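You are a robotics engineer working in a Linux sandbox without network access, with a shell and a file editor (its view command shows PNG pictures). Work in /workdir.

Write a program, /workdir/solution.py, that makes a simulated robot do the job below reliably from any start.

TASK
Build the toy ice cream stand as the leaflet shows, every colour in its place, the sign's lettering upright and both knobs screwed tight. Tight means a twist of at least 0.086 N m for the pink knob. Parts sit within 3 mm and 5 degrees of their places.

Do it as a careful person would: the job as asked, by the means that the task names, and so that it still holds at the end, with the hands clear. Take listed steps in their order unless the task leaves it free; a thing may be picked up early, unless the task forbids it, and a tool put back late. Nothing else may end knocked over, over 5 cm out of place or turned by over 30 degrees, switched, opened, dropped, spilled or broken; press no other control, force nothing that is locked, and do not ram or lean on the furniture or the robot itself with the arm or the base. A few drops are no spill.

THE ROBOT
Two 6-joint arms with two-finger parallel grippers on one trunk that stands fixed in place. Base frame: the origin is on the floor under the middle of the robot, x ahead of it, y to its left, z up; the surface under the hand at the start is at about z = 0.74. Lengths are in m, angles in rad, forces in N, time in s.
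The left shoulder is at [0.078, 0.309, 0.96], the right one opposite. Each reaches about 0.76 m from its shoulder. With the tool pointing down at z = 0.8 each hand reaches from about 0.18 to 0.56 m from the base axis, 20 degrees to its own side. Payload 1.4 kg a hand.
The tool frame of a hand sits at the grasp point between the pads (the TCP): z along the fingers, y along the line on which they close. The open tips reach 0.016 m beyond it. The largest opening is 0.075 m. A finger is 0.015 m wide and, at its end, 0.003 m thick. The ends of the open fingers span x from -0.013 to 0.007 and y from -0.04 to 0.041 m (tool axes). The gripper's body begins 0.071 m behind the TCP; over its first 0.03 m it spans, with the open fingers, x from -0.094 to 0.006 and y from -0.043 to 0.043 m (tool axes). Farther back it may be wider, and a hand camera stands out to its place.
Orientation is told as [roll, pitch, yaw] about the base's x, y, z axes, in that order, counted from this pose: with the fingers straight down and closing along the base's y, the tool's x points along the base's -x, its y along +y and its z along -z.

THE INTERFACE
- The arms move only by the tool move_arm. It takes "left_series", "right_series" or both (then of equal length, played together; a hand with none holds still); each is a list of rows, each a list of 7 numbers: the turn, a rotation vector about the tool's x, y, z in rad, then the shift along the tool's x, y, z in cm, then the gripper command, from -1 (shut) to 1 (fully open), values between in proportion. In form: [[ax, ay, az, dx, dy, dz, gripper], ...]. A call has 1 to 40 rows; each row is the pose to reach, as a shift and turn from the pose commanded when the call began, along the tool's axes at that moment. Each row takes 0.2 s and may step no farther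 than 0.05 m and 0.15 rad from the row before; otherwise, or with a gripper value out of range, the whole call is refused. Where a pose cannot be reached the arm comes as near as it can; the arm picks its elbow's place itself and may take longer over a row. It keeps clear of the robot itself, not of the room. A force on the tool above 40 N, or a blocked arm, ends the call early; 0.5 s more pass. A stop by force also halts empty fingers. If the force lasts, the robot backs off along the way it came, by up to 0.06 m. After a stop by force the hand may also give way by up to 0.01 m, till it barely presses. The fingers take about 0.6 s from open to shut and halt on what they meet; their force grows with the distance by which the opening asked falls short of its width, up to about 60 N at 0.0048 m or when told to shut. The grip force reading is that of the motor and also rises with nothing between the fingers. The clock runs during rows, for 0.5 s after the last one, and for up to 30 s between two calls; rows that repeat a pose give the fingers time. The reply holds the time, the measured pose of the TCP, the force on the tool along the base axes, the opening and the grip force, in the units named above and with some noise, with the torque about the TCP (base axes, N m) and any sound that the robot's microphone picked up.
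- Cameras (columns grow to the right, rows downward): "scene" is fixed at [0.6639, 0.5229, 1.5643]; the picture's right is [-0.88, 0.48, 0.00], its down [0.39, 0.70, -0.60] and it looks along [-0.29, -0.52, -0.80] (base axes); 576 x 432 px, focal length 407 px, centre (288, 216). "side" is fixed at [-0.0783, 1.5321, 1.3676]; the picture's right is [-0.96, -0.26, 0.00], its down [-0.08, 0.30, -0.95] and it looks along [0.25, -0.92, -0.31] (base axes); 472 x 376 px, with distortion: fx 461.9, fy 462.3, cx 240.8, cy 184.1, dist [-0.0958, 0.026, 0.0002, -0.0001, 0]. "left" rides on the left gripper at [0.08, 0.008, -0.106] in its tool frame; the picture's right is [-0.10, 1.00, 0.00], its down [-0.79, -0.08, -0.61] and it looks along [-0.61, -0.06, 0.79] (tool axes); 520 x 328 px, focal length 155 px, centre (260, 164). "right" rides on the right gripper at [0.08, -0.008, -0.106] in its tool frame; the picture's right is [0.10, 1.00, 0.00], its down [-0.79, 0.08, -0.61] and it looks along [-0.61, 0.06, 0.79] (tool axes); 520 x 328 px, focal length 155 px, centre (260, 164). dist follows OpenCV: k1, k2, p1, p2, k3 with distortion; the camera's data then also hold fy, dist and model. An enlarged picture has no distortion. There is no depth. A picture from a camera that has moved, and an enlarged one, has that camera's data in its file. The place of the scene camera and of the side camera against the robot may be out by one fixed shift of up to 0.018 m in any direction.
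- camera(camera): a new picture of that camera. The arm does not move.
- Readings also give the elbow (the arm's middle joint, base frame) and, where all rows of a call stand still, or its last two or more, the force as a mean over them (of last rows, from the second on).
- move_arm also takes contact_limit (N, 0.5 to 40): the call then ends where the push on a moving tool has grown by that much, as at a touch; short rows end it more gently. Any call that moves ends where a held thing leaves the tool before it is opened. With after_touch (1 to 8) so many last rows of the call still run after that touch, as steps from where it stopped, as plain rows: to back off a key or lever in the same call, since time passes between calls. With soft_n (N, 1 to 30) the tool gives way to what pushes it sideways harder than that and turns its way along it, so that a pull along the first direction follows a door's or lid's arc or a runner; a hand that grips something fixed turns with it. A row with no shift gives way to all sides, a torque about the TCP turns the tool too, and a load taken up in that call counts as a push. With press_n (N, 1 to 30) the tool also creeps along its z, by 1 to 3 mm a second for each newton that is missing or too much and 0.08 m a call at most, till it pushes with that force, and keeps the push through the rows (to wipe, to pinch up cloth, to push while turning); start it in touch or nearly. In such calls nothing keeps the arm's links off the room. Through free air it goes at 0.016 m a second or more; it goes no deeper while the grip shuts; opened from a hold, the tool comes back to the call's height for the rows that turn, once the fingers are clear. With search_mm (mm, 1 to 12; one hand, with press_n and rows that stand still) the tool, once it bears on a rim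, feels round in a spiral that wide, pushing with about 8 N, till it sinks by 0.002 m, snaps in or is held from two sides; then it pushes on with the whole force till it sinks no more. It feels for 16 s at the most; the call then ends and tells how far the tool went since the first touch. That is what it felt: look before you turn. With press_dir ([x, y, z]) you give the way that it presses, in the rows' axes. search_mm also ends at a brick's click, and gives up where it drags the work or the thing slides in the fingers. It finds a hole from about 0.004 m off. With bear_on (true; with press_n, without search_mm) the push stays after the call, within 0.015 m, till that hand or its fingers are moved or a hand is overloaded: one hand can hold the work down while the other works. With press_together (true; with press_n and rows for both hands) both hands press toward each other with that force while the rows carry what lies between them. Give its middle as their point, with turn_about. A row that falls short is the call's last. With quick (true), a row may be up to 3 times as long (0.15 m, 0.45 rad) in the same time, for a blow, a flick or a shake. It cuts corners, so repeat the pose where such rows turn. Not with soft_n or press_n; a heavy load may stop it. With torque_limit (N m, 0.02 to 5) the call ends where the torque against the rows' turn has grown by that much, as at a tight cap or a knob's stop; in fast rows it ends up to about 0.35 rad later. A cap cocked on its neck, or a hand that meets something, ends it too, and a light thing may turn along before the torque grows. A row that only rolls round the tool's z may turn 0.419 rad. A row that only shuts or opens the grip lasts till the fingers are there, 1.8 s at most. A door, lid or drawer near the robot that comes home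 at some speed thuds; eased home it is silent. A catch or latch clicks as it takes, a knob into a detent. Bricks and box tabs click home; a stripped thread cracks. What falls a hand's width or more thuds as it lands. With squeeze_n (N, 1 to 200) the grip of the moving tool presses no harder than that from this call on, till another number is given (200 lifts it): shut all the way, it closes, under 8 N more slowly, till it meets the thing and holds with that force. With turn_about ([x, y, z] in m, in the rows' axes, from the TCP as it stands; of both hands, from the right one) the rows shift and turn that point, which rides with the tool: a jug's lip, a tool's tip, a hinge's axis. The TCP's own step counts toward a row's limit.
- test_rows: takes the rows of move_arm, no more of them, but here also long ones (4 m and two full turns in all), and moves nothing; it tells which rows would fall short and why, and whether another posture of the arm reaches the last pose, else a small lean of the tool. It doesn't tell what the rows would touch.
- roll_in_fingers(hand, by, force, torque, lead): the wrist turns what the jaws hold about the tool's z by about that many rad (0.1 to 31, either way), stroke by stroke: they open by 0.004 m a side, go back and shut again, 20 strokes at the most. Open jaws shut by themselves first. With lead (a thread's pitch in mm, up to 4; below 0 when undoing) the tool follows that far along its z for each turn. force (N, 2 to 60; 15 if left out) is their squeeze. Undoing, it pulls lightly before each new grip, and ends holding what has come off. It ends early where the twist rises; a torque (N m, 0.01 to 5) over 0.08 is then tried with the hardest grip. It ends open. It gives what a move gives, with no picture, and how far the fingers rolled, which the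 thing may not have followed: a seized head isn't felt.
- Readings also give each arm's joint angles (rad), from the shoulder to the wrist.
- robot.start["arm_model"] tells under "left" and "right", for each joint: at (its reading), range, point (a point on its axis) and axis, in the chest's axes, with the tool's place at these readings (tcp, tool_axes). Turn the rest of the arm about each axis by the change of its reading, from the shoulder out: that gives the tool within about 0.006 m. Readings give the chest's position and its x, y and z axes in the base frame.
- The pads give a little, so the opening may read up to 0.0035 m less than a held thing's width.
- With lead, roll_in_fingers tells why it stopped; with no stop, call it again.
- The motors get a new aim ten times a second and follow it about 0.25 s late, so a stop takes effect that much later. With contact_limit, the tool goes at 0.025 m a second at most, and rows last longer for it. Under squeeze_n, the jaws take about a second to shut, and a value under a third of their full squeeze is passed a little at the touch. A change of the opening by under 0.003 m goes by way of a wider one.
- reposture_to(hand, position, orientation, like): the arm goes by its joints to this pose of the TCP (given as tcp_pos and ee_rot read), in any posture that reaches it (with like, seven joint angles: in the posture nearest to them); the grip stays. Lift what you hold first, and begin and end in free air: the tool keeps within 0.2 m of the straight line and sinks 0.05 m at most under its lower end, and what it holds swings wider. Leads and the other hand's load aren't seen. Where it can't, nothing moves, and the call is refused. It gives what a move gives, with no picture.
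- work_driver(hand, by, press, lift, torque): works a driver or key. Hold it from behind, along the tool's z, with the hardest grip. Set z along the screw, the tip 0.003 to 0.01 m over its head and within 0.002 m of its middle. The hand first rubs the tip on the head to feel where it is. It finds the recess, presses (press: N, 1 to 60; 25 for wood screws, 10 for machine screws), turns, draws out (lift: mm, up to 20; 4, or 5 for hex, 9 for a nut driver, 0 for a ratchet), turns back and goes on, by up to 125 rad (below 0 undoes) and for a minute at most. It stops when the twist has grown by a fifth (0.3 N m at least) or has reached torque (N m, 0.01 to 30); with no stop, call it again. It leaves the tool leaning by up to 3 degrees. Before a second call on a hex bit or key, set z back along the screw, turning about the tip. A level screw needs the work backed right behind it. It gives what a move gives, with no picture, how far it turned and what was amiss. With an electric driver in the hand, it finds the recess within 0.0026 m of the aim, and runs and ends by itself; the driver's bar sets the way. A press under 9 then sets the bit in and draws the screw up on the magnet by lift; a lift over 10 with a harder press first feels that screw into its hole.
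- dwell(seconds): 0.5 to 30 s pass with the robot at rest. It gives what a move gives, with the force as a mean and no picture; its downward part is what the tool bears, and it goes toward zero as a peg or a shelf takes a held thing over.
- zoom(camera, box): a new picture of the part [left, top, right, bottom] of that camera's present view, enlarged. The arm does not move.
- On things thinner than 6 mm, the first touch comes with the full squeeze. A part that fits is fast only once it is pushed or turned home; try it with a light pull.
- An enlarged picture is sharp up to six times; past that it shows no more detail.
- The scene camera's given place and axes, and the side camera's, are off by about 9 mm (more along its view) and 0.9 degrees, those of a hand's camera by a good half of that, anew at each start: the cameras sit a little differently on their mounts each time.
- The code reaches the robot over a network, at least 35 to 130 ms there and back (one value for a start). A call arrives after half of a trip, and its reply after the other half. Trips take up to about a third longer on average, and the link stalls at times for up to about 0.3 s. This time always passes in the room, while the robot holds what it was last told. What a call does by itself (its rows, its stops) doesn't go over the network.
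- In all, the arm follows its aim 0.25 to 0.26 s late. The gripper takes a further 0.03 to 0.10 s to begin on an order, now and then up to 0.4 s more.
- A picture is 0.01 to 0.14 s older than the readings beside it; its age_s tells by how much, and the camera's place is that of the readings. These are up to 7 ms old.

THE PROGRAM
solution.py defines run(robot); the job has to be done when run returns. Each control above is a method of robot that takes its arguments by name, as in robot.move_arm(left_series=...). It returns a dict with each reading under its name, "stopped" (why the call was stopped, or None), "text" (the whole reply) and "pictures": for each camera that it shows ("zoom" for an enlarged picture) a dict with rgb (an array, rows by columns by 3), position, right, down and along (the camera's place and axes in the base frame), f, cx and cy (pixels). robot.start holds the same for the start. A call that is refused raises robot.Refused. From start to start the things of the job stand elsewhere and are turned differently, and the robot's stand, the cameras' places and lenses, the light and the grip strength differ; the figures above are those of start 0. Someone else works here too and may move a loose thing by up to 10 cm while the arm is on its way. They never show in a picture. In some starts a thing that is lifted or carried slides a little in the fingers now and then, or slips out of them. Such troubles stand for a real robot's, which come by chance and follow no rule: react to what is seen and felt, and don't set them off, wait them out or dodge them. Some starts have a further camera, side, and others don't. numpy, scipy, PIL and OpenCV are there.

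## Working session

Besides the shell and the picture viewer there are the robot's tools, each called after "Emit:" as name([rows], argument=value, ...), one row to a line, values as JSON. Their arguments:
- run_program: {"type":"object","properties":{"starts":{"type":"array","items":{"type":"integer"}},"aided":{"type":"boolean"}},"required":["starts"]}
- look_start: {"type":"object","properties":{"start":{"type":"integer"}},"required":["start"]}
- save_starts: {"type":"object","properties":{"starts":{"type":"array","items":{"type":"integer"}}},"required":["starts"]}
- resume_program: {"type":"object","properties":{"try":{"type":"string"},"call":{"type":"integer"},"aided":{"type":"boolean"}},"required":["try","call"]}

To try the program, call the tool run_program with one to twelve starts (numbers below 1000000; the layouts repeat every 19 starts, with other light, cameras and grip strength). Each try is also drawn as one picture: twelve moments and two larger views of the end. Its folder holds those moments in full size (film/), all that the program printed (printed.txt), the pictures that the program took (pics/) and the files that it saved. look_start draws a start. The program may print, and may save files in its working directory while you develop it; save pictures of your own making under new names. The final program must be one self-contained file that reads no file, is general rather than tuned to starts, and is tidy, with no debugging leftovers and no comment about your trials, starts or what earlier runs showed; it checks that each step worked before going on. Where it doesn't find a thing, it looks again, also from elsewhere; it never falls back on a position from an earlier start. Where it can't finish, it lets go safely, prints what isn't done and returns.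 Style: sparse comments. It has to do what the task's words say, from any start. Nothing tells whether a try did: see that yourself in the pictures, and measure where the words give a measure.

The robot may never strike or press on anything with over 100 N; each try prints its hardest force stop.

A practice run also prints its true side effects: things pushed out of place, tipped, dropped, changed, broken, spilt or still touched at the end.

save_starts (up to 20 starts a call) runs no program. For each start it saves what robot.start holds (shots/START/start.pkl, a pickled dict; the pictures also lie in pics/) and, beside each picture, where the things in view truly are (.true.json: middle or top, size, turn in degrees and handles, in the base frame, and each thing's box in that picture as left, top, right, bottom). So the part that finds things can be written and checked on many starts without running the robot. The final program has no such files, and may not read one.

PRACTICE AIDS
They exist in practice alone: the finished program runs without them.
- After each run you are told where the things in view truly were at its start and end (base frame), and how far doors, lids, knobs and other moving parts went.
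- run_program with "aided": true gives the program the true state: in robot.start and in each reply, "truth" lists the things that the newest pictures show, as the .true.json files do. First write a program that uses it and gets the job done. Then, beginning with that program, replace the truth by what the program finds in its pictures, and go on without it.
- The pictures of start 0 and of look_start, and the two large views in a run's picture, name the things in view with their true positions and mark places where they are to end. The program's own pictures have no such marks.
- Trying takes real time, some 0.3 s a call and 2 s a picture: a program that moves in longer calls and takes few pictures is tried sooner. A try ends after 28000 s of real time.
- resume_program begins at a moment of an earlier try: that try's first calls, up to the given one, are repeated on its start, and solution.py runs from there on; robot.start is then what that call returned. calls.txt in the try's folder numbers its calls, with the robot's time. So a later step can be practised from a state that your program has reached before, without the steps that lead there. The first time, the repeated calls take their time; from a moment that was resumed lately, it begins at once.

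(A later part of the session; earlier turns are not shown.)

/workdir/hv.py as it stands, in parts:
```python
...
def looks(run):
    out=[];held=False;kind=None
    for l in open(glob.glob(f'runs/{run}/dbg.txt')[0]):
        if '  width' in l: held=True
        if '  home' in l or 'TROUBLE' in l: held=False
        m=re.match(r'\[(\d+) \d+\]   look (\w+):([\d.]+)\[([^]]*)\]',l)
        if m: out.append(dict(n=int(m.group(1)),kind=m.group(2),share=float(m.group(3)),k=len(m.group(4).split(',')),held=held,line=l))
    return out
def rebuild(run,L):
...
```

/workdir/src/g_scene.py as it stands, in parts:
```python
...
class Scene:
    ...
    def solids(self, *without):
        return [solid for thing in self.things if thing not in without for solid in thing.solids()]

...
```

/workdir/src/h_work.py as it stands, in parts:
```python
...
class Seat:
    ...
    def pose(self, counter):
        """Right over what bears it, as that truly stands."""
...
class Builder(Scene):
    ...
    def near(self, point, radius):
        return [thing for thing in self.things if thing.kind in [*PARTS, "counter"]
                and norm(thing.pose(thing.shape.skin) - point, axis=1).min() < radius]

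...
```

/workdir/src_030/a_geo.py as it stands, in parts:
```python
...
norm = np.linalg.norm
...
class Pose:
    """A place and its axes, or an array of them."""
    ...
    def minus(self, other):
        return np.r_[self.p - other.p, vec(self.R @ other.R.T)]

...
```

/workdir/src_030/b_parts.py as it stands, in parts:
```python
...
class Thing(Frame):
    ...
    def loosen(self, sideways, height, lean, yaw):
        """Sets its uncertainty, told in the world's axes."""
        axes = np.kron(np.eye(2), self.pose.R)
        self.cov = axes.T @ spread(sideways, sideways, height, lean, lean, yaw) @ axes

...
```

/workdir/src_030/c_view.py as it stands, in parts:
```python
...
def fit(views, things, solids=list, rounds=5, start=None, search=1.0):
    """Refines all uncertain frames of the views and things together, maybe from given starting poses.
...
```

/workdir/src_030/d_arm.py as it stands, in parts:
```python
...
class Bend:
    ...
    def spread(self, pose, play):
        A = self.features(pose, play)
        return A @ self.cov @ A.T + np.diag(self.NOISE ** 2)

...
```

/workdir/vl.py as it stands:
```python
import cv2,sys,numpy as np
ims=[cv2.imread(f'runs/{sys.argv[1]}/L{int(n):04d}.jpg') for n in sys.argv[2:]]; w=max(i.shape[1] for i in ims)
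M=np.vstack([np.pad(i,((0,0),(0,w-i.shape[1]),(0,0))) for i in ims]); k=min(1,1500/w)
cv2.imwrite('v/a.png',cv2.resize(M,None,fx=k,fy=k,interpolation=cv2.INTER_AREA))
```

```bash
cd /workdir && n=$(grep -n "TROUBLE" runs/031_start2028/dbg.txt | head -1 | cut -d: -f1); sed -n "$((n-14)),$((n+62))p" runs/031_start2028/dbg.txt | grep -v "register\|final\|hand off" | cut -c1-190
```

```text
[497 938]   look post:0.97[88, 87, 75, 78] counter:0.91[72, 51, 44, 236] blue:0.90[0, 0, 18, 27] purple:0.96[27, 43, 31, 32] cone:0.80[0, 0, 8, 8] cone:0.35[0, 0, 0, 0] hand [ 0.1  1.1 -0.1 
[501 944]   look post:0.96[92, 70, 85] counter:0.88[61, 40, 232] blue:0.94[0, 19, 30] purple:0.94[34, 34, 34] cone:0.80[0, 6, 10] cone:0.35[0, 0, 0] hand [-0.0199 -1.0193  0.0291 -1.0557  0.
[501 944]   aim [-2.6 -1.4 23.4 -1.5  9.1  5.5]
[502 950]   down [ 1.2 -1.2  8.4 -2.  -9.9 -3.5] [-2.8 -1.7 -0.1]
[503 951]   home [ 1.8 -0.9  0.4 -2.1 -9.9 -3.5] [0.7 1.1 3.9]
[508 953]   look post:0.94[103, 86, 113] counter:0.90[62, 64, 242] blue:0.95[9, 20, 30] cone:0.83[0, 10, 10] hand [-0.0354 -0.2486  0.1325  0.3871 -0.5217 -0.3675]
[508 953]   confirm [   0.8   -0.    -0.2    0.4    0.8 1587.1]
[508 953] STASH m16 call 508
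[508 953] choose sign right 3.4 tilt 35 grip [30.  0. 22.] lean 0.00  [ 0.5 -0.   0.9]
[508 953] travel right 0.018 [array([ 0.394, -0.104,  0.973]), array([ 0.341, -0.037,  0.892]), array([ 0.333, -0.007,  0.816])]
[512 976]   look counter:0.94[67, 72, 92] sign:0.66[53, 70, 207] knob:0.96[42, 39, 39] hand [-0.4 -0.4  0.6 -1.3  1.8  3.9]
[514 980]   look counter:0.88[62] sign:0.95[59] knob:0.93[43] hand [ 0.3 -0.2 -0.1  2.   0.7 -3. ]
[515 982]   at grasp [0.4 0.5 1.6 4.2 0.6 1.8]
[516 983]   width 0.0217 0.022
[517 984] TROUBLE no way to set the sign as it is held
[518 986] travel right 0.018 [array([ 0.325, -0.057,  0.818]), array([ 0.308, -0.123,  0.804]), array([ 0.31 , -0.128,  0.791])]
[523 992]   look sign:0.66[32, 0, 85, 182] counter:0.96[0, 138, 78, 51] cone:0.90[0, 16, 12, 0] hand [-0.2  0.3 -0.1  0.   0.1  3.2]
[527 996]   look sign:0.65[35, 84, 188] counter:0.95[0, 82, 58] cone:0.81[0, 12, 0] hand [ 0.407  -0.1148  0.3492 -0.0545 -0.1222  0.5985]
[527 996]   aim [ 1.3 -1.2  9.1 -1.3  6.  -1.6]
[528 1000]   down [ 2.5  1.   0.3  9.2 -6.5 -0.4] [-0.8 -1.6  8.6]
[528 1000]   home [ 2.5  1.   0.3  9.2 -6.5 -0.4] [-0.8 -1.6  8.6]
[533 1003]   look sign:0.77[75, 158, 260] counter:0.96[0, 83, 61] hand [ 0.1  0.2 -0.2  0.8  0.6 -3.4]
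[533 1003]   confirm [ 3.   0.1  0.3  0.9 -1.6  4. ]
[533 1003] travel right 0.018 [array([ 0.24, -0.42,  1.  ])]
[566 1009] counter 1.21 0.55 [ 0.4644 -0.0318  0.74  ] -1.8133624055928734
[566 1009] beliefs sig:1.8/42 pos:0.9/60 pos:1.5/75 blu:0.5/61 pur:1.2/68 gre:0.6/63 pin:0.6/42 yel:0.2/77 bro:0.7/77 che:1.4/72 tof:1.9/83 kno:0.8/45 kno:1.2/40 con:0.0/0 con:0.0/0 con:0.0/
[566 1009] STASH m17 call 566
[566 1009] choose sign right 2.3 tilt 35 grip [ 0.  0. 22.] lean 0.00  [ 0.5 -0.   0.9]
[566 1009] travel right 0.018 [array([ 0.313, -0.159,  0.816])]
[570 1032]   look counter:0.97[108, 46, 62] sign:0.68[98, 102, 244] hand [ 0.8  0.3 -0.2  0.4 -1.9 -3.4]
[572 1035]   look counter:0.91[54] sign:0.97[100] hand [-0.5962 -0.8485  0.2286 -1.1849 -0.2468  1.0874]
[573 1037]   at grasp [-0.1  0.1 -0.6  0.6  1.5  5.9]
[574 1039]   width 0.0216 0.022
[575 1040] travel right 0.018 [array([ 0.36 , -0.11 ,  0.949]), array([ 0.442, -0.084,  1.01 ]), array([ 0.507, -0.051,  1.019])]
[580 1052]   look sign:0.76[113, 110, 237, 217] post:0.95[0, 0, 113, 32] post:0.91[19, 25, 0, 89] blue:0.35[0, 0, 0, 0] purple:0.35[0, 0, 0, 0] green:0.35[0, 0, 0, 0] pink:0.35[0, 0, 0, 0] y
[584 1060]   look sign:0.71[114, 229, 219] post:0.97[0, 116, 30] post:0.95[0, 0, 84] blue:0.35[0, 0, 0] purple:0.35[0, 0, 0] green:0.35[0, 0, 0] pink:0.35[0, 0, 0] yellow:0.35[0, 0, 0] brown
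[584 1060]   aim [ 0.6  0.5 56.2 -7.4  3.3  0. ]
[585 1068]   down [-0.1  1.6 39.8  0.2  2.5  2.2] [ 4.7  1.5 -0.1]
[586 1070]   stage [-1.4  0.5 26.6  3.9 -2.8 -2.4] [ 2.9  0.3 -1.8]
[587 1071]   stage [-0.7  0.5 14.9  1.9 -1.9  2.2] [ 2.   0.7 -1.3]
[588 1072]   home [-0.3  0.8  1.6  3.1 -7.9  3.4] [7.2 2.3 1.5]
[593 1075]   look sign:0.77[101, 281, 243] purple:0.86[10, 17, 14] green:0.94[44, 24, 10] yellow:0.84[15, 0, 0] brown:0.90[24, 0, 13] cherry:0.97[30, 42, 17] toffee:0.98[44, 32, 54] swirl:0.
[593 1075]   confirm [   -0.1     0.4     0.2     5.3    -3.1 -3138.9]
[593 1075] STASH m18 call 593
[593 1075] choose knob left 3.2 tilt 35 grip [ 0.   0.  15.5] lean 0.00  [0.5 0.1 1. ]
[593 1075] travel right 0.018 [array([ 0.24, -0.42,  1.  ])]
[594 1090] travel left 0.018 [array([0.211, 0.447, 0.994]), array([0.289, 0.246, 0.897]), array([0.283, 0.044, 0.809])]
[598 1099]   look knob:0.95[45, 69, 41] hand [-0.102   0.2113  0.6478  0.0059  0.2193  0.1377]
[600 1102]   look knob:0.90[47] hand [-0.034   0.0766  0.5951 -0.1577  0.1563  0.1404]
[601 1104]   at grasp [-1.1  0.7  0.4 -1.4  1.5 -0.1]
[602 1106]   width 0.0289 0.0305
[603 1107] travel left 0.018 [array([0.379, 0.071, 0.974]), array([0.531, 0.078, 1.014])]
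[608 1114]   look knob:0.84[30, 0, 42, 28] sign:0.76[230, 60, 85, 182] post:0.96[29, 72, 30, 32] brown:0.93[0, 39, 0, 0] swirl:0.96[5, 79, 0, 0] hand [-0.9 -0.2  1.5  1.   0.3  2. ]
[612 1119]   look knob:0.88[54, 36, 29] sign:0.71[164, 58, 194] post:0.76[14, 17, 33] brown:0.35[0, 0, 0] swirl:0.35[0, 0, 0] hand [-0.1083 -0.4064 -0.6092 -0.1441  0.5019 -0.6202]
[612 1119]   aim [ 1.1 -0.8  6.5  5.3 12.7 -2.8]
[613 1124]   down [-1.   0.8 -0.1 -1.6 -5.2 -2.4] [ 5.8 -2.4  3.4]
[616 1124]   look knob:0.87[40, 34, 28] sign:0.70[218, 62, 199] hand [-0.0142  0.2183 -0.0412  0.3388  0.8138  0.8775]
[616 1124]   gap 8.4
[616 1124]   home [-0.4  1.2 -0.3 -1.6 -6.2 -1.2] [ 5.8 -2.4  3.4]
[621 1128]   look knob:0.98[65, 79, 42] sign:0.72[209, 81, 200] post:0.86[15, 10, 29] swirl:0.80[6, 5, 0] hand [-0.2  0.3  1.  -0.2 -0.   1.6]
[621 1128]   confirm [  -0.     0.1   -0.5    2.1   -2.  3138.4]
[621 1128] STASH m19 call 621
[621 1128] stroke left tilt 40 [ 0.   0.  15.5] span 105
[621 1128] travel left 0.018 [array([0.529, 0.076, 1.01 ])]
[626 1133]   look sign:0.74[171, 263, 160, 176] post:0.89[21, 46, 0, 20] knob:0.96[50, 30, 58, 40] hand [-1.1 -0.7  0.5  3.3 -0.5  3.9]
[630 1137]   look knob:0.94[63, 33, 27] sign:0.67[135, 131, 200] hand [-0.2 -0.3  0.1 -0.8  0.7 -2.6]
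[630 1137]   gap 8.6
[633 1146]   turned 1.83 False gap 8.6 w 0.0289 [-1.5  0.3 -1.3  3.7 -3.1 -0. ] [ 0.  -0.   0.1]
[637 1156]   turned 1.83 False gap 8.2 w 0.0288 [-1.6 -0.7 -0.7  1.5 -2.5 -0. ] [0.1 0.  0. ]
[641 1167]   turned 1.83 False gap 7.7 w 0.0288 [-1.5 -1.   2.7 -1.2 -5.1  0. ] [ 0. -0.  0.]
[645 1178]   turned 1.83 False gap 7.3 w 0.0288 [-1.1 -0.7  1.1  1.9 -4.8 -0. ] [-0. -0. -0.]
[649 1189]   turned 1.83 False gap 6.9 w 0.0286 [-1.7 -0.4 -1.7  4.2 -6.8 -0. ] [ 0.  -0.1  0. ]
[653 1190]   look knob:0.95[71, 54, 42] sign:0.75[156, 125, 206] hand [ 0.3 -0.4  0.4 -1.3  2.4 -0.5]
[653 1190]   gap 6.4
[656 1201]   turned 1.84 False gap 6.4 w 0.0286 [-2.3 -1.1 -0.2  4.5 -2.2 -0. ] [ 0. -0. -0.]
[660 1212]   turned 1.83 False gap 5.9 w 0.0285 [-2.1 -0.8 -0.4  1.8 -4.1 -0. ] [ 0. -0.  0.]
[664 1222]   turned 1.84 False gap 5.5 w 0.0284 [-1.8 -2.3  2.   0.6 -2.6 -0. ] [ 0.1  0.1 -0.1]
```

```bash
cd /workdir && python3 vl.py 031_start2014 831 844 2>&1 | tail -1; sed -n '372,394p;408,414p;434,440p;462,486p' runs/031_start2014/dbg.txt | cut -c1-170
```

```text
[675 899] choose sign left 1.9 tilt 30 grip [60.  0. 22.] lean 0.15  [0.4 0.  0.9]
[675 899] travel left 0.018 [array([0.223, 0.115, 0.887]), array([0.227, 0.062, 0.815])]
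[679 1005]   look counter:0.96[43, 8, 87] sign:0.71[141, 88, 232] hand [-0.4 -0.7  0.3  0.8  2.2  1.1]
[681 1009]   look counter:0.89[24] sign:0.90[123] hand [ 0.7283  0.2182 -0.1154  0.8609  0.5687  0.1039]
[682 1010]   at grasp [ 1.3  0.4 -0.5  2.8 -0.   1.9]
[683 1012]   width 0.0217 0.022
[683 1012]   slant [ 0.147  -0.0314  0.9886]
[684 1014] travel left 0.018 [array([0.225, 0.074, 0.896]), array([0.323, 0.08 , 1.01 ]), array([0.393, 0.077, 1.02 ])]
[685 1047] resync [ 1.1  5.4 -5.8 23.2  7.5  5.5]
[690 1048]   look sign:0.88[107, 43, 238, 76] post:0.98[0, 96, 122, 44] post:0.96[0, 0, 0, 82] blue:0.35[0, 0, 0, 0] purple:0.35[0, 0, 0, 0] green:0.95[17, 23, 18, 0] pin
[694 1058]   look sign:0.86[103, 239, 76] post:0.97[0, 113, 48] post:0.96[0, 0, 75] blue:0.35[0, 0, 0] purple:0.77[0, 9, 0] green:0.89[18, 6, 0] pink:0.87[0, 20, 0] yello
[694 1058]   aim [-0.7 -1.  60.   5.2 -1.7  1.6]
[695 1066]   down [-2.1 -1.1 39.8  2.7  1.9  0.3] [ 1.3 -0.3  0. ]
[696 1067]   stage [-0.8 -2.  29.5 -8.4 -2.6 -5.8] [-0.8 -0.7 -0.9]
[697 1069]   stage [-0.9  0.4 11.3 -3.9 -1.2 -1.7] [-0.2 -0.4 -0.8]
[698 1070]   home [  1.4  -0.3   0.8  -7.8 -10.9   0.8] [ 2.4 -0.4  4.9]
[703 1073]   look sign:0.83[144, 262, 101] purple:0.96[17, 40, 17] green:0.92[29, 26, 20] yellow:0.64[0, 4, 0] brown:0.95[42, 22, 17] cherry:0.89[20, 38, 25] toffee:0.92[
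[703 1073]   confirm [    0.2     0.4     0.6    -8.7     0.8 -3141. ]
[703 1073] STASH m20 call 703
[703 1073] choose knob left 3.8 tilt 20 grip [ 0.   0.  15.5] lean 0.00  [0.4 0.1 1. ]
[703 1073] travel left 0.018 [array([0.396, 0.091, 1.01 ]), array([0.458, 0.113, 0.986]), array([0.49 , 0.205, 0.811])]
[704 1092] resync [  1.9 -10.8   3.5 -21.1 -16.   -7.5]
[708 1093]   look knob:0.96[50, 66, 50] hand [ 0.3 -0.5  1.3 -0.6 -0.7 -0.1]
[731 1126] STASH m21 call 731
[731 1126] stroke left tilt 20 [ 0.  0. 13.] span 150
[731 1126] travel left 0.018 [array([0.383, 0.128, 1.011])]
[736 1132]   look post:0.93[28, 46, 7, 15] knob:0.98[50, 12, 55, 49] sign:0.89[245, 61, 78, 89] hand [ 0.3 -0.4  0.7  1.9  5.4 -0.1]
[740 1135]   look knob:0.96[60, 46, 29] sign:0.80[212, 83, 86] hand [-0.4  0.1  0.1 -0.6 -2.1 -1.2]
[740 1135]   gap 8.7
[743 1146]   turned 2.61 False gap 8.7 w 0.0289 [-0.4  0.4  1.7  1.   3.6  0. ] [0.1 0.  0. ]
[809 1338]   look knob:0.96[60, 52, 22] sign:0.89[192, 81, 72] hand [-0.1  0.   0.2 -2.2 -1.3  0.8]
[809 1338]   gap -0.2
[812 1346]    >> move_arm stopped in row 3 (left hand): the torque grew by the amount asked; the commanded pose is now the measured one
[812 1346]   turned 0.04 True gap 0.0 w 0.0287 [ 0.3  2.8  1.2  2.5 -0.6  0. ] [-0.  -0.  -0.1]
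[817 1350]   look knob:0.98[59, 73, 40] sign:0.90[194, 84, 76] hand [-0.   0.1 -0.   0.8  2.6  1.8]
[817 1350]   gap -0.0
[817 1350] STASH m22 call 817
[876 1400] choose knob right 4.5 tilt 30 grip [ 0.  0. 13.] lean 0.00  [ 0.4 -0.1  1. ]
[876 1400] travel right 0.018 [array([ 0.402, -0.115,  1.034])]
[880 1412]   look post:0.85[18, 6, 6] knob:0.93[45, 52, 41] sign:0.62[193, 183, 27] hand [ 2.4  0.1  2.3 -5.3 -1.7 10.3]
[882 1415]   look post:0.92[37] knob:0.94[48] sign:0.90[170] hand [ 1.4 -0.6  0.2  2.8  8.3  6. ]
[883 1418]   at grasp [ 1.6  0.5  4.4  6.6 -1.2  3.2]
[884 1419]   width 0.0286 0.0305
[885 1420] travel right 0.018 [array([ 0.406, -0.114,  1.016])]
[890 1422]   look knob:0.75[23, 0, 15, 15] post:0.97[29, 76, 26, 23] purple:0.97[8, 68, 64, 0] toffee:0.98[23, 61, 72, 24] sign:0.91[134, 54, 150, 53] hand [ 0.5 -0.4  1.
[893 1427]   look knob:0.90[53, 25] post:0.93[13, 29] purple:0.35[0, 0] toffee:0.90[0, 29] sign:0.93[227, 63] hand [ 0.2 -0.1 -0.3 -0.7  3.3 -2.5]
[893 1427]   aim [  0.8  -1.    7.8 -11.8  14.6  -3.8]
[894 1431]   down [ 0.2  0.5 -0.2  6.3 -3.9  6.5] [4.5 0.6 5.1]
[897 1431]   look knob:0.94[42, 11, 25] sign:0.94[209, 130, 68] hand [-0.  -0.   0.1 -0.1  1.2 -0.8]
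[897 1431]   gap 8.8
[897 1431]   home [-0.2 -0.6 -0.1  6.6  1.5  4.5] [4.5 0.6 5.1]
[902 1435]   look knob:0.98[68, 68, 41] post:0.95[18, 14, 23] toffee:0.98[27, 82, 30] sign:0.89[192, 119, 65] hand [ 0.6 -0.1  0.3 -1.6 -0.2  0.5]
[902 1435]   confirm [ 0.  -0.6 -0.1 -2.9  2.  -1.2]
[902 1435] STASH m24 call 902
[902 1435] stroke right tilt 20 [ 0.  0. 13.] span 150
[902 1435] travel right 0.018 [array([ 0.399, -0.112,  1.011])]
[907 1440]   look post:0.96[27, 48, 25, 14] knob:0.98[50, 0, 39, 41] sign:0.92[218, 53, 155, 55] hand [ 1.   0.4  0.4 -3.   2.4 -1.3]
[911 1443]   look knob:0.96[61, 0, 21] sign:0.94[187, 102, 68] hand [-0.1  0.1  0.1 -1.9  2.5 -0.1]
[911 1443]   gap 8.8
[914 1454]   turned 2.62 False gap 8.8 w 0.0284 [  1.   -2.8   3.8   4.2 -17.8   0.1] [-0.1 -0.   0.1]
[918 1468]   turned 2.61 False gap 8.2 w 0.0285 [  2.   -3.9   4.6  -4.6 -15.    0.1] [-0.2  0.  -0. ]
[922 1481]   turned 2.61 False gap 7.6 w 0.0287 [ 1.1 -3.1  3.5 -0.5 -3.7  0. ] [-0.1  0.   0. ]
```

View /workdir/v/a.png

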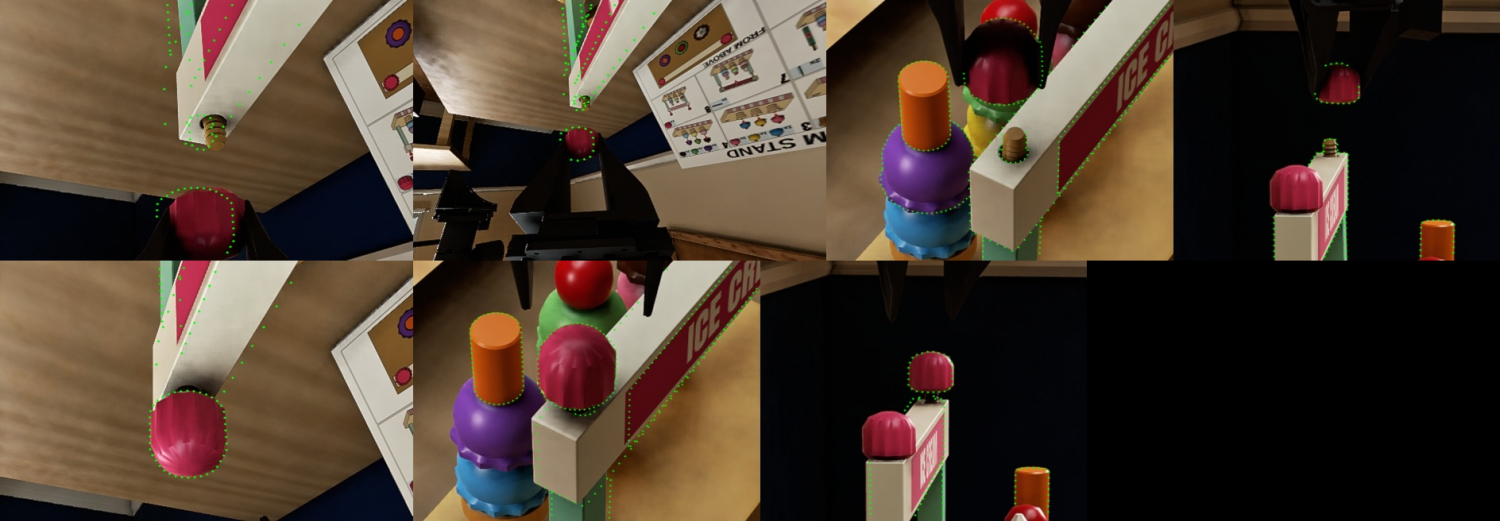

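```bash
cd /workdir && cat hv.py; cat e42.py | head -40
```

```text
"""replay of looks"""
from lg import *
import re,functools
def say(*a): pass
st=pickle.load(open('shots/0/start.pkl','rb'))
class R0: start=st
@functools.lru_cache(1)
def data(run): return getlog(run)
def looks(run):
    out=[];held=False;kind=None
    for l in open(glob.glob(f'runs/{run}/dbg.txt')[0]):
        if '  width' in l: held=True
        if '  home' in l or 'TROUBLE' in l: held=False
        m=re.match(r'\[(\d+) \d+\]   look (\w+):([\d.]+)\[([^]]*)\]',l)
        if m: out.append(dict(n=int(m.group(1)),kind=m.group(2),share=float(m.group(3)),k=len(m.group(4).split(',')),held=held,line=l))
    return out
def rebuild(run,L):
    log,vs=data(run); ds=[d for d in vs if L['n']-L['k']<d['n']<=L['n']]; d=ds[0]; side=d['cam']
    arms={s:Arm(R0,s) for s in SIDES}
    for s,a in arms.items(): a.hand.local=Pose(*d['arms'][s][:2]); a.width=d['arms'][s][2]
    arm=arms[side]; arm.hand.cov=spread(.001,.001,.001,.004,.004,.004); arm.camera.frame.local=arm.pose.inv()*Pose(*d['est'])
    T=[Thing(k,Pose(p,R)) for k,p,R in d['things']]; views=[]
    for x in ds:
        v=x['v']; v.screens=(lambda c:lambda:[y for s,a in arms.items() for y in a.solids(s==c)])(x['cam'])
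        v.frame=arm.camera.frame if x['cam']==side else Frame(ORIGIN,spread(0.0015,0.0015,0.002,0.0005,0.0005,0.001),Frame(Pose(*x['est']))); views.append(v)
    thing=min([t for t in T if t.kind==L['kind']],key=lambda t:norm(t.pose(t.shape.skin)-arm.pose.p,axis=1).min())
    if L['held']: thing.put(thing.pose,None,arm.hand)
    return arm,views,thing,T
from hv import *
import lg
def joint(run,L,sd):
    arm,views,thing,T=rebuild(run,L); S=lambda:[s for t in T for s in t.solids()]
    if L['k']>1 and 'counter' in L['line']: arm.hand.cov=spread(.002,.002,.002,.006,.006,.006)
    kinds=re.findall(r'(\w+):[\d.]+\[',L['line'])[1:]; near=[]
    for k in kinds: near.append(min([t for t in T if t.kind==k and t not in near and t is not thing],key=lambda t:norm((t.pose.p-thing.pose.p)[:2])))
    thing.cov=spread(*[.001*sd]*3,*[.015*sd]*3); l0=thing.local
    rep=fit(views,[thing]+near,S)
    for v in views: v.frozen()
    arm.hand.cov=None
    return arm,views,thing,S,l0,share_found(rep,thing)
def rate(arm,views,thing,S,l0,dz,sd=2,tw=0):
    thing.local=l0.twisted(np.r_[arm.pose.R[2]*dz/1000,0,tw,0],PAD); thing.cov=spread(*[.001*sd]*3,*[.015*sd]*3)
    rep=fit(views,[thing],S,rounds=3)
    return share_found(rep,thing), (arm.pose*thing.local).minus(arm.pose*l0)*1000
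if __name__=='__main__':
  run=sys.argv[1]; LL=looks(run)
  for L,prev in zip(LL[1:],LL):
    if L['held'] and (len(sys.argv)<3 or str(L['n']) in sys.argv[2:]) and ' sign:' not in L['line'][20:].replace('look sign:','') :
        t0=time.time(); arm,views,thing,S,l0,s0=joint(run,L,1 if prev['held'] else 3); d0=thing.pose.minus(arm.pose*l0)*1000
        res=[rate(arm,views,thing,S,l0,dz) for dz in (0,-5,-10,-15)]; k=np.argmax([r[0]-0.02*(i>0) for i,r in enumerate(res)])
        print(L['n'],L['kind'],L['share'],'%.2f'%s0,d0[:3].round(0),' '.join('%.2f(%.0f)'%(s,d[2]) for s,d in res),res[k][1].round(0) if abs(res[k][1][:3]-d0[:3]).max()>1.5 else '',flush=True)
```

```bash
cd /workdir && cat > e48.py <<'EOF'
from hv import *
def setup(run,L):
    arm,views,thing,T=rebuild(run,L); S=lambda:[s for t in T for s in t.solids()]
    arm.hand.cov=spread(.0012,.0012,.0012,.004,.004,.004)
    kinds=re.findall(r'(\w+):[\d.]+\[',L['line'])[1:]; near=[]
    for k in kinds: near.append(min([t for t in T if t.kind==k and t not in near and t is not thing],key=lambda t:norm(t.pose(t.shape.skin)-arm.pose.p,axis=1).min()))
    for t in [thing]+near:
        if t.kind!='counter': t.loosen(0.0004, 0.0003, 0.003, 0.005)
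    if L['held']: thing.cov=spread(*[.002]*3,*[.03]*3)
    return arm,views,[thing]+near,S
def own(rep,view):
    c,s=np.array([(0,0)]+[r for (v,t),r in rep.items() if v is view]).T
    return (c@s+4)/(c.sum()+5),c.sum()
def total(rep):
    c,s=np.array(list(rep.values())).T; return c@s/c.sum()
run=sys.argv[1]; lo,hi=int(sys.argv[2]),int(sys.argv[3])
for L in looks(run):
    if not lo<=L['n']<=hi: continue
    try: arm,views,things,S=setup(run,L)
    except Exception as e: print(L['n'],'x',e); continue
    p0=arm.pose; t0=time.time(); rep=fit(views,things,S); o,c=own(rep,views[0]); out='%d %s %.2f own %.2f (%d) all %.2f %s %.1fs'%(L['n'],L['kind'],L['share'],o,c,total(rep),(arm.pose.minus(p0)*1000)[:3].round(0),time.time()-t0)
    if o<0.8:
        for d in np.vstack([np.zeros(3),np.eye(3),-np.eye(3)])*0.004:
            arm,views,things,S=setup(run,L); arm.hand.cov=arm.hand.cov*4
            rep=fit(views,things,S,start={arm.hand:arm.pose*Pose(d)}); out+='\n      %.2f %.2f %s'%(own(rep,views[0])[0],total(rep),(arm.pose.minus(p0)*1000).round(0))
    print(out,flush=True)
EOF
export OMP_NUM_THREADS=1; (timeout 500 python3 e48.py 031_start2014 680 915 > o1.txt 2>&1 & timeout 500 python3 e48.py 031_start2028 380 660 > o2.txt 2>&1; wait); cat o1.txt; cut -c1-80 o2.txt
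```

```text
681 counter 0.89 own 0.90 (148) all 0.91 [ 1.  1. -0.] 0.5s
690 sign 0.88 own 0.97 (166) all 0.94 [0. 0. 2.] 6.9s
694 sign 0.86 own 0.98 (170) all 0.92 [ 0. -0. -0.] 4.6s
703 sign 0.83 own 0.96 (311) all 0.90 [ 1. -0. -0.] 3.2s
708 knob 0.96 own 0.95 (50) all 0.98 [ 2. -1.  2.] 0.3s
710 knob 0.94 own 0.95 (52) all 0.96 [1. 1. 1.] 0.1s
718 knob 0.96 own 0.96 (219) all 0.95 [0. 0. 2.] 2.2s
722 knob 0.97 own 0.97 (185) all 0.93 [0. 1. 1.] 1.8s
726 knob 0.97 own 0.98 (93) all 0.93 [-1.  1.  0.] 0.8s
731 knob 0.98 own 0.98 (198) all 0.94 [1. 1. 0.] 1.4s
736 post 0.93 own 0.98 (323) all 0.95 [ 1. -0.  1.] 1.8s
740 knob 0.96 own 0.97 (272) all 0.93 [ 0. -1. -0.] 0.7s
763 knob 0.97 own 0.98 (127) all 0.93 [1. 1. 1.] 0.7s
786 knob 0.94 own 0.97 (127) all 0.91 [1. 1. 1.] 0.7s
809 knob 0.96 own 0.82 (251) all 0.85 [-1.  1.  0.] 0.7s
817 knob 0.98 own 0.98 (253) all 0.94 [ 0. -1. -0.] 1.0s
821 knob 0.97 own 0.96 (46) all 0.96 [ 0. -3.  0.] 0.3s
823 knob 0.94 own 0.98 (48) all 1.00 [-1. -0.  0.] 0.1s
831 knob 0.62 own 0.83 (93) all 0.89 [-3. -3.  0.] 2.4s
835 knob 0.77 own 0.86 (102) all 0.89 [-4. -1.  1.] 1.9s
839 knob 0.85 own 0.79 (85) all 0.80 [-1. -0.  2.] 1.0s
      0.93 0.84 [  1.  -2.   1.  -2.  20. -14.]
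      0.78 0.83 [-2.  1.  2.  6. -3.  4.]
      0.93 0.84 [  1.  -2.   1.  -2.  20. -14.]
      0.80 0.81 [-1. -0.  2.  4.  6. -1.]
      0.92 0.84 [  1.  -2.   1.  -1.  20. -14.]
      0.93 0.85 [  1.  -2.   1.  -1.  19. -14.]
      0.92 0.85 [  1.  -2.   1.  -1.  20. -14.]
844 knob 0.97 own 0.92 (110) all 0.93 [1. 0. 3.] 1.5s
880 post 0.85 own 0.90 (254) all 0.87 [ 2. -0.  1.] 1.2s
882 post 0.92 own 0.93 (255) all 0.93 [ 1. -0. -0.] 0.6s
890 knob 0.75 own 0.98 (217) all 0.94 [ 1. -1.  2.] 2.8s
893 knob 0.90 own 0.93 (295) all 0.95 [ 0.  0. -0.] 1.2s
897 knob 0.94 own 0.94 (250) all 0.93 [ 0. -0. -0.] 0.9s
902 knob 0.98 own 0.98 (304) all 0.95 [0. 0. 1.] 1.7s
907 post 0.96 own 0.99 (295) all 0.97 [1. 1. 1.] 1.5s
911 knob 0.96 own 0.98 (247) all 0.97 [0. 0. 0.] 0.8s
385 swirl 0.98 own 0.99 (262) all 0.97 [-0. -1. -0.] 6.3s
389 swirl 0.98 own 1.00 (200) all 0.97 [-0.  0. -1.] 3.9s
396 swirl 0.98 own 1.00 (205) all 0.99 [ 0. -0. -0.] 3.1s
401 cherry 0.83 own 0.94 (45) all 0.84 [-1.  2.  0.] 0.4s
403 cherry 0.92 own 0.93 (49) all 0.94 [-0. -1. -0.] 0.1s
411 cherry 0.92 own 0.98 (274) all 0.97 [-0.  1. -0.] 6.3s
415 cherry 0.95 own 0.98 (256) all 0.97 [ 0. -1. -0.] 5.0s
422 cherry 0.89 own 0.99 (234) all 0.96 [ 0. -1. -1.] 5.0s
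425 counter 0.95 own 0.98 (164) all 0.97 [-0.  0. -0.] 1.0s
427 counter 0.90 own 0.93 (144) all 0.93 [-0.  1. -0.] 0.3s
435 toffee 0.95 own 0.95 (329) all 0.96 [ 0. -1. -0.] 6.4s
439 toffee 0.95 own 0.94 (277) all 0.95 [ 1. -1. -1.] 4.4s
446 toffee 0.98 own 0.97 (265) all 0.96 [ 0. -0. -1.] 3.5s
450 post 0.93 own 0.93 (229) all 0.97 [-3. -0. -1.] 0.8s
452 post 0.97 own 0.98 (207) all 0.99 [-1.  2.  0.] 0.3s
460 post 0.96 own 0.96 (190) all 0.96 [ 1. -2. -1.] 3.5s
464 post 0.95 own 0.96 (211) all 0.95 [-1. -0. -2.] 2.7s
470 post 0.95 own 0.96 (210) all 0.95 [-0. -1. -2.] 2.4s
476 post 0.96 own 0.95 (206) all 0.95 [-0. -1.  0.] 2.7s
483 post 0.97 own 0.96 (184) all 0.94 [-1.  0. -1.] 1.9s
487 post 0.93 own 0.98 (134) all 0.90 [-1.  1.  0.] 0.4s
489 post 0.85 own 0.85 (128) all 0.85 [ 1. -0. -0.] 0.1s
497 post 0.97 own 0.96 (187) all 0.95 [-1.  2. -1.] 3.1s
501 post 0.96 own 0.94 (186) all 0.93 [-1. -1. -0.] 2.7s
508 post 0.94 own 0.95 (173) all 0.93 [-1.  0. -0.] 1.7s
512 counter 0.94 own 0.95 (162) all 0.82 [-0. -1.  0.] 1.0s
514 counter 0.88 own 0.98 (163) all 0.98 [ 1. -1. -1.] 0.3s
523 sign 0.66 own 0.95 (33) all 0.81 [ 0. -0. -1.] 1.3s
527 sign 0.65 own 0.98 (42) all 0.80 [3. 0. 2.] 1.0s
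533 sign 0.77 own 0.98 (60) all 0.83 [-0. -0. -0.] 0.8s
570 counter 0.97 own 0.98 (206) all 0.82 [ 1.  0. -1.] 0.7s
572 counter 0.91 own 0.98 (154) all 0.99 [-0. -2. -0.] 0.3s
580 sign 0.76 own 0.96 (133) all 0.83 [ 0. -1.  1.] 4.7s
584 sign 0.71 own 0.97 (113) all 0.81 [-0. -0. -1.] 3.7s
593 sign 0.77 own 0.99 (294) all 0.86 [ 0. -0. -0.] 2.6s
598 knob 0.95 own 0.96 (45) all 0.97 [-0.  1.  1.] 0.3s
600 knob 0.90 own 0.96 (47) all 0.98 [ 2. -0.  0.] 0.1s
608 knob 0.84 own 0.83 (293) all 0.83 [-0. -0.  1.] 2.1s
612 knob 0.88 own 0.81 (232) all 0.76 [ 1. -0. -1.] 1.7s
616 knob 0.87 own 0.79 (258) all 0.72 [ 1. -0. -0.] 0.8s
      0.90 0.75 [ 2. -1.  1. 22. 33. 13.]
      0.80 0.74 [ 1. -1. -0.  1.  1.  2.]
      0.89 0.78 [ 3. -2. -0. 16. 37.  9.]
      0.81 0.74 [ 1. -1. -0.  2.  1.  2.]
      0.75 0.72 [ 3. -5. -0. 16. 45.  6.]
      0.89 0.78 [ 3. -2. -0. 16. 37.  8.]
      0.90 0.75 [ 2. -1.  1. 22. 33. 13.]
621 knob 0.98 own 0.91 (296) all 0.84 [ 2. -0.  1.] 1.0s
626 sign 0.74 own 0.84 (243) all 0.80 [-1. -1. -0.] 1.4s
630 knob 0.94 own 0.75 (198) all 0.73 [ 0. -0. -0.] 0.7s
      0.79 0.74 [  0.  -0.  -0.  -7.   0. -16.]
      0.79 0.74 [  0.  -0.  -0.  -7.   0. -16.]
      0.79 0.74 [  0.  -0.  -0.  -7.   0. -16.]
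      0.79 0.74 [  0.  -0.  -0.  -7.   0. -16.]
      0.79 0.75 [  0.  -0.  -0.  -7.   0. -16.]
      0.79 0.75 [  0.  -0.  -0.  -7.   0. -16.]
      0.79 0.74 [  0.  -0.  -0.  -7.   0. -16.]
653 knob 0.95 own 0.89 (226) all 0.78 [ 2. -1.  0.] 0.8s
```

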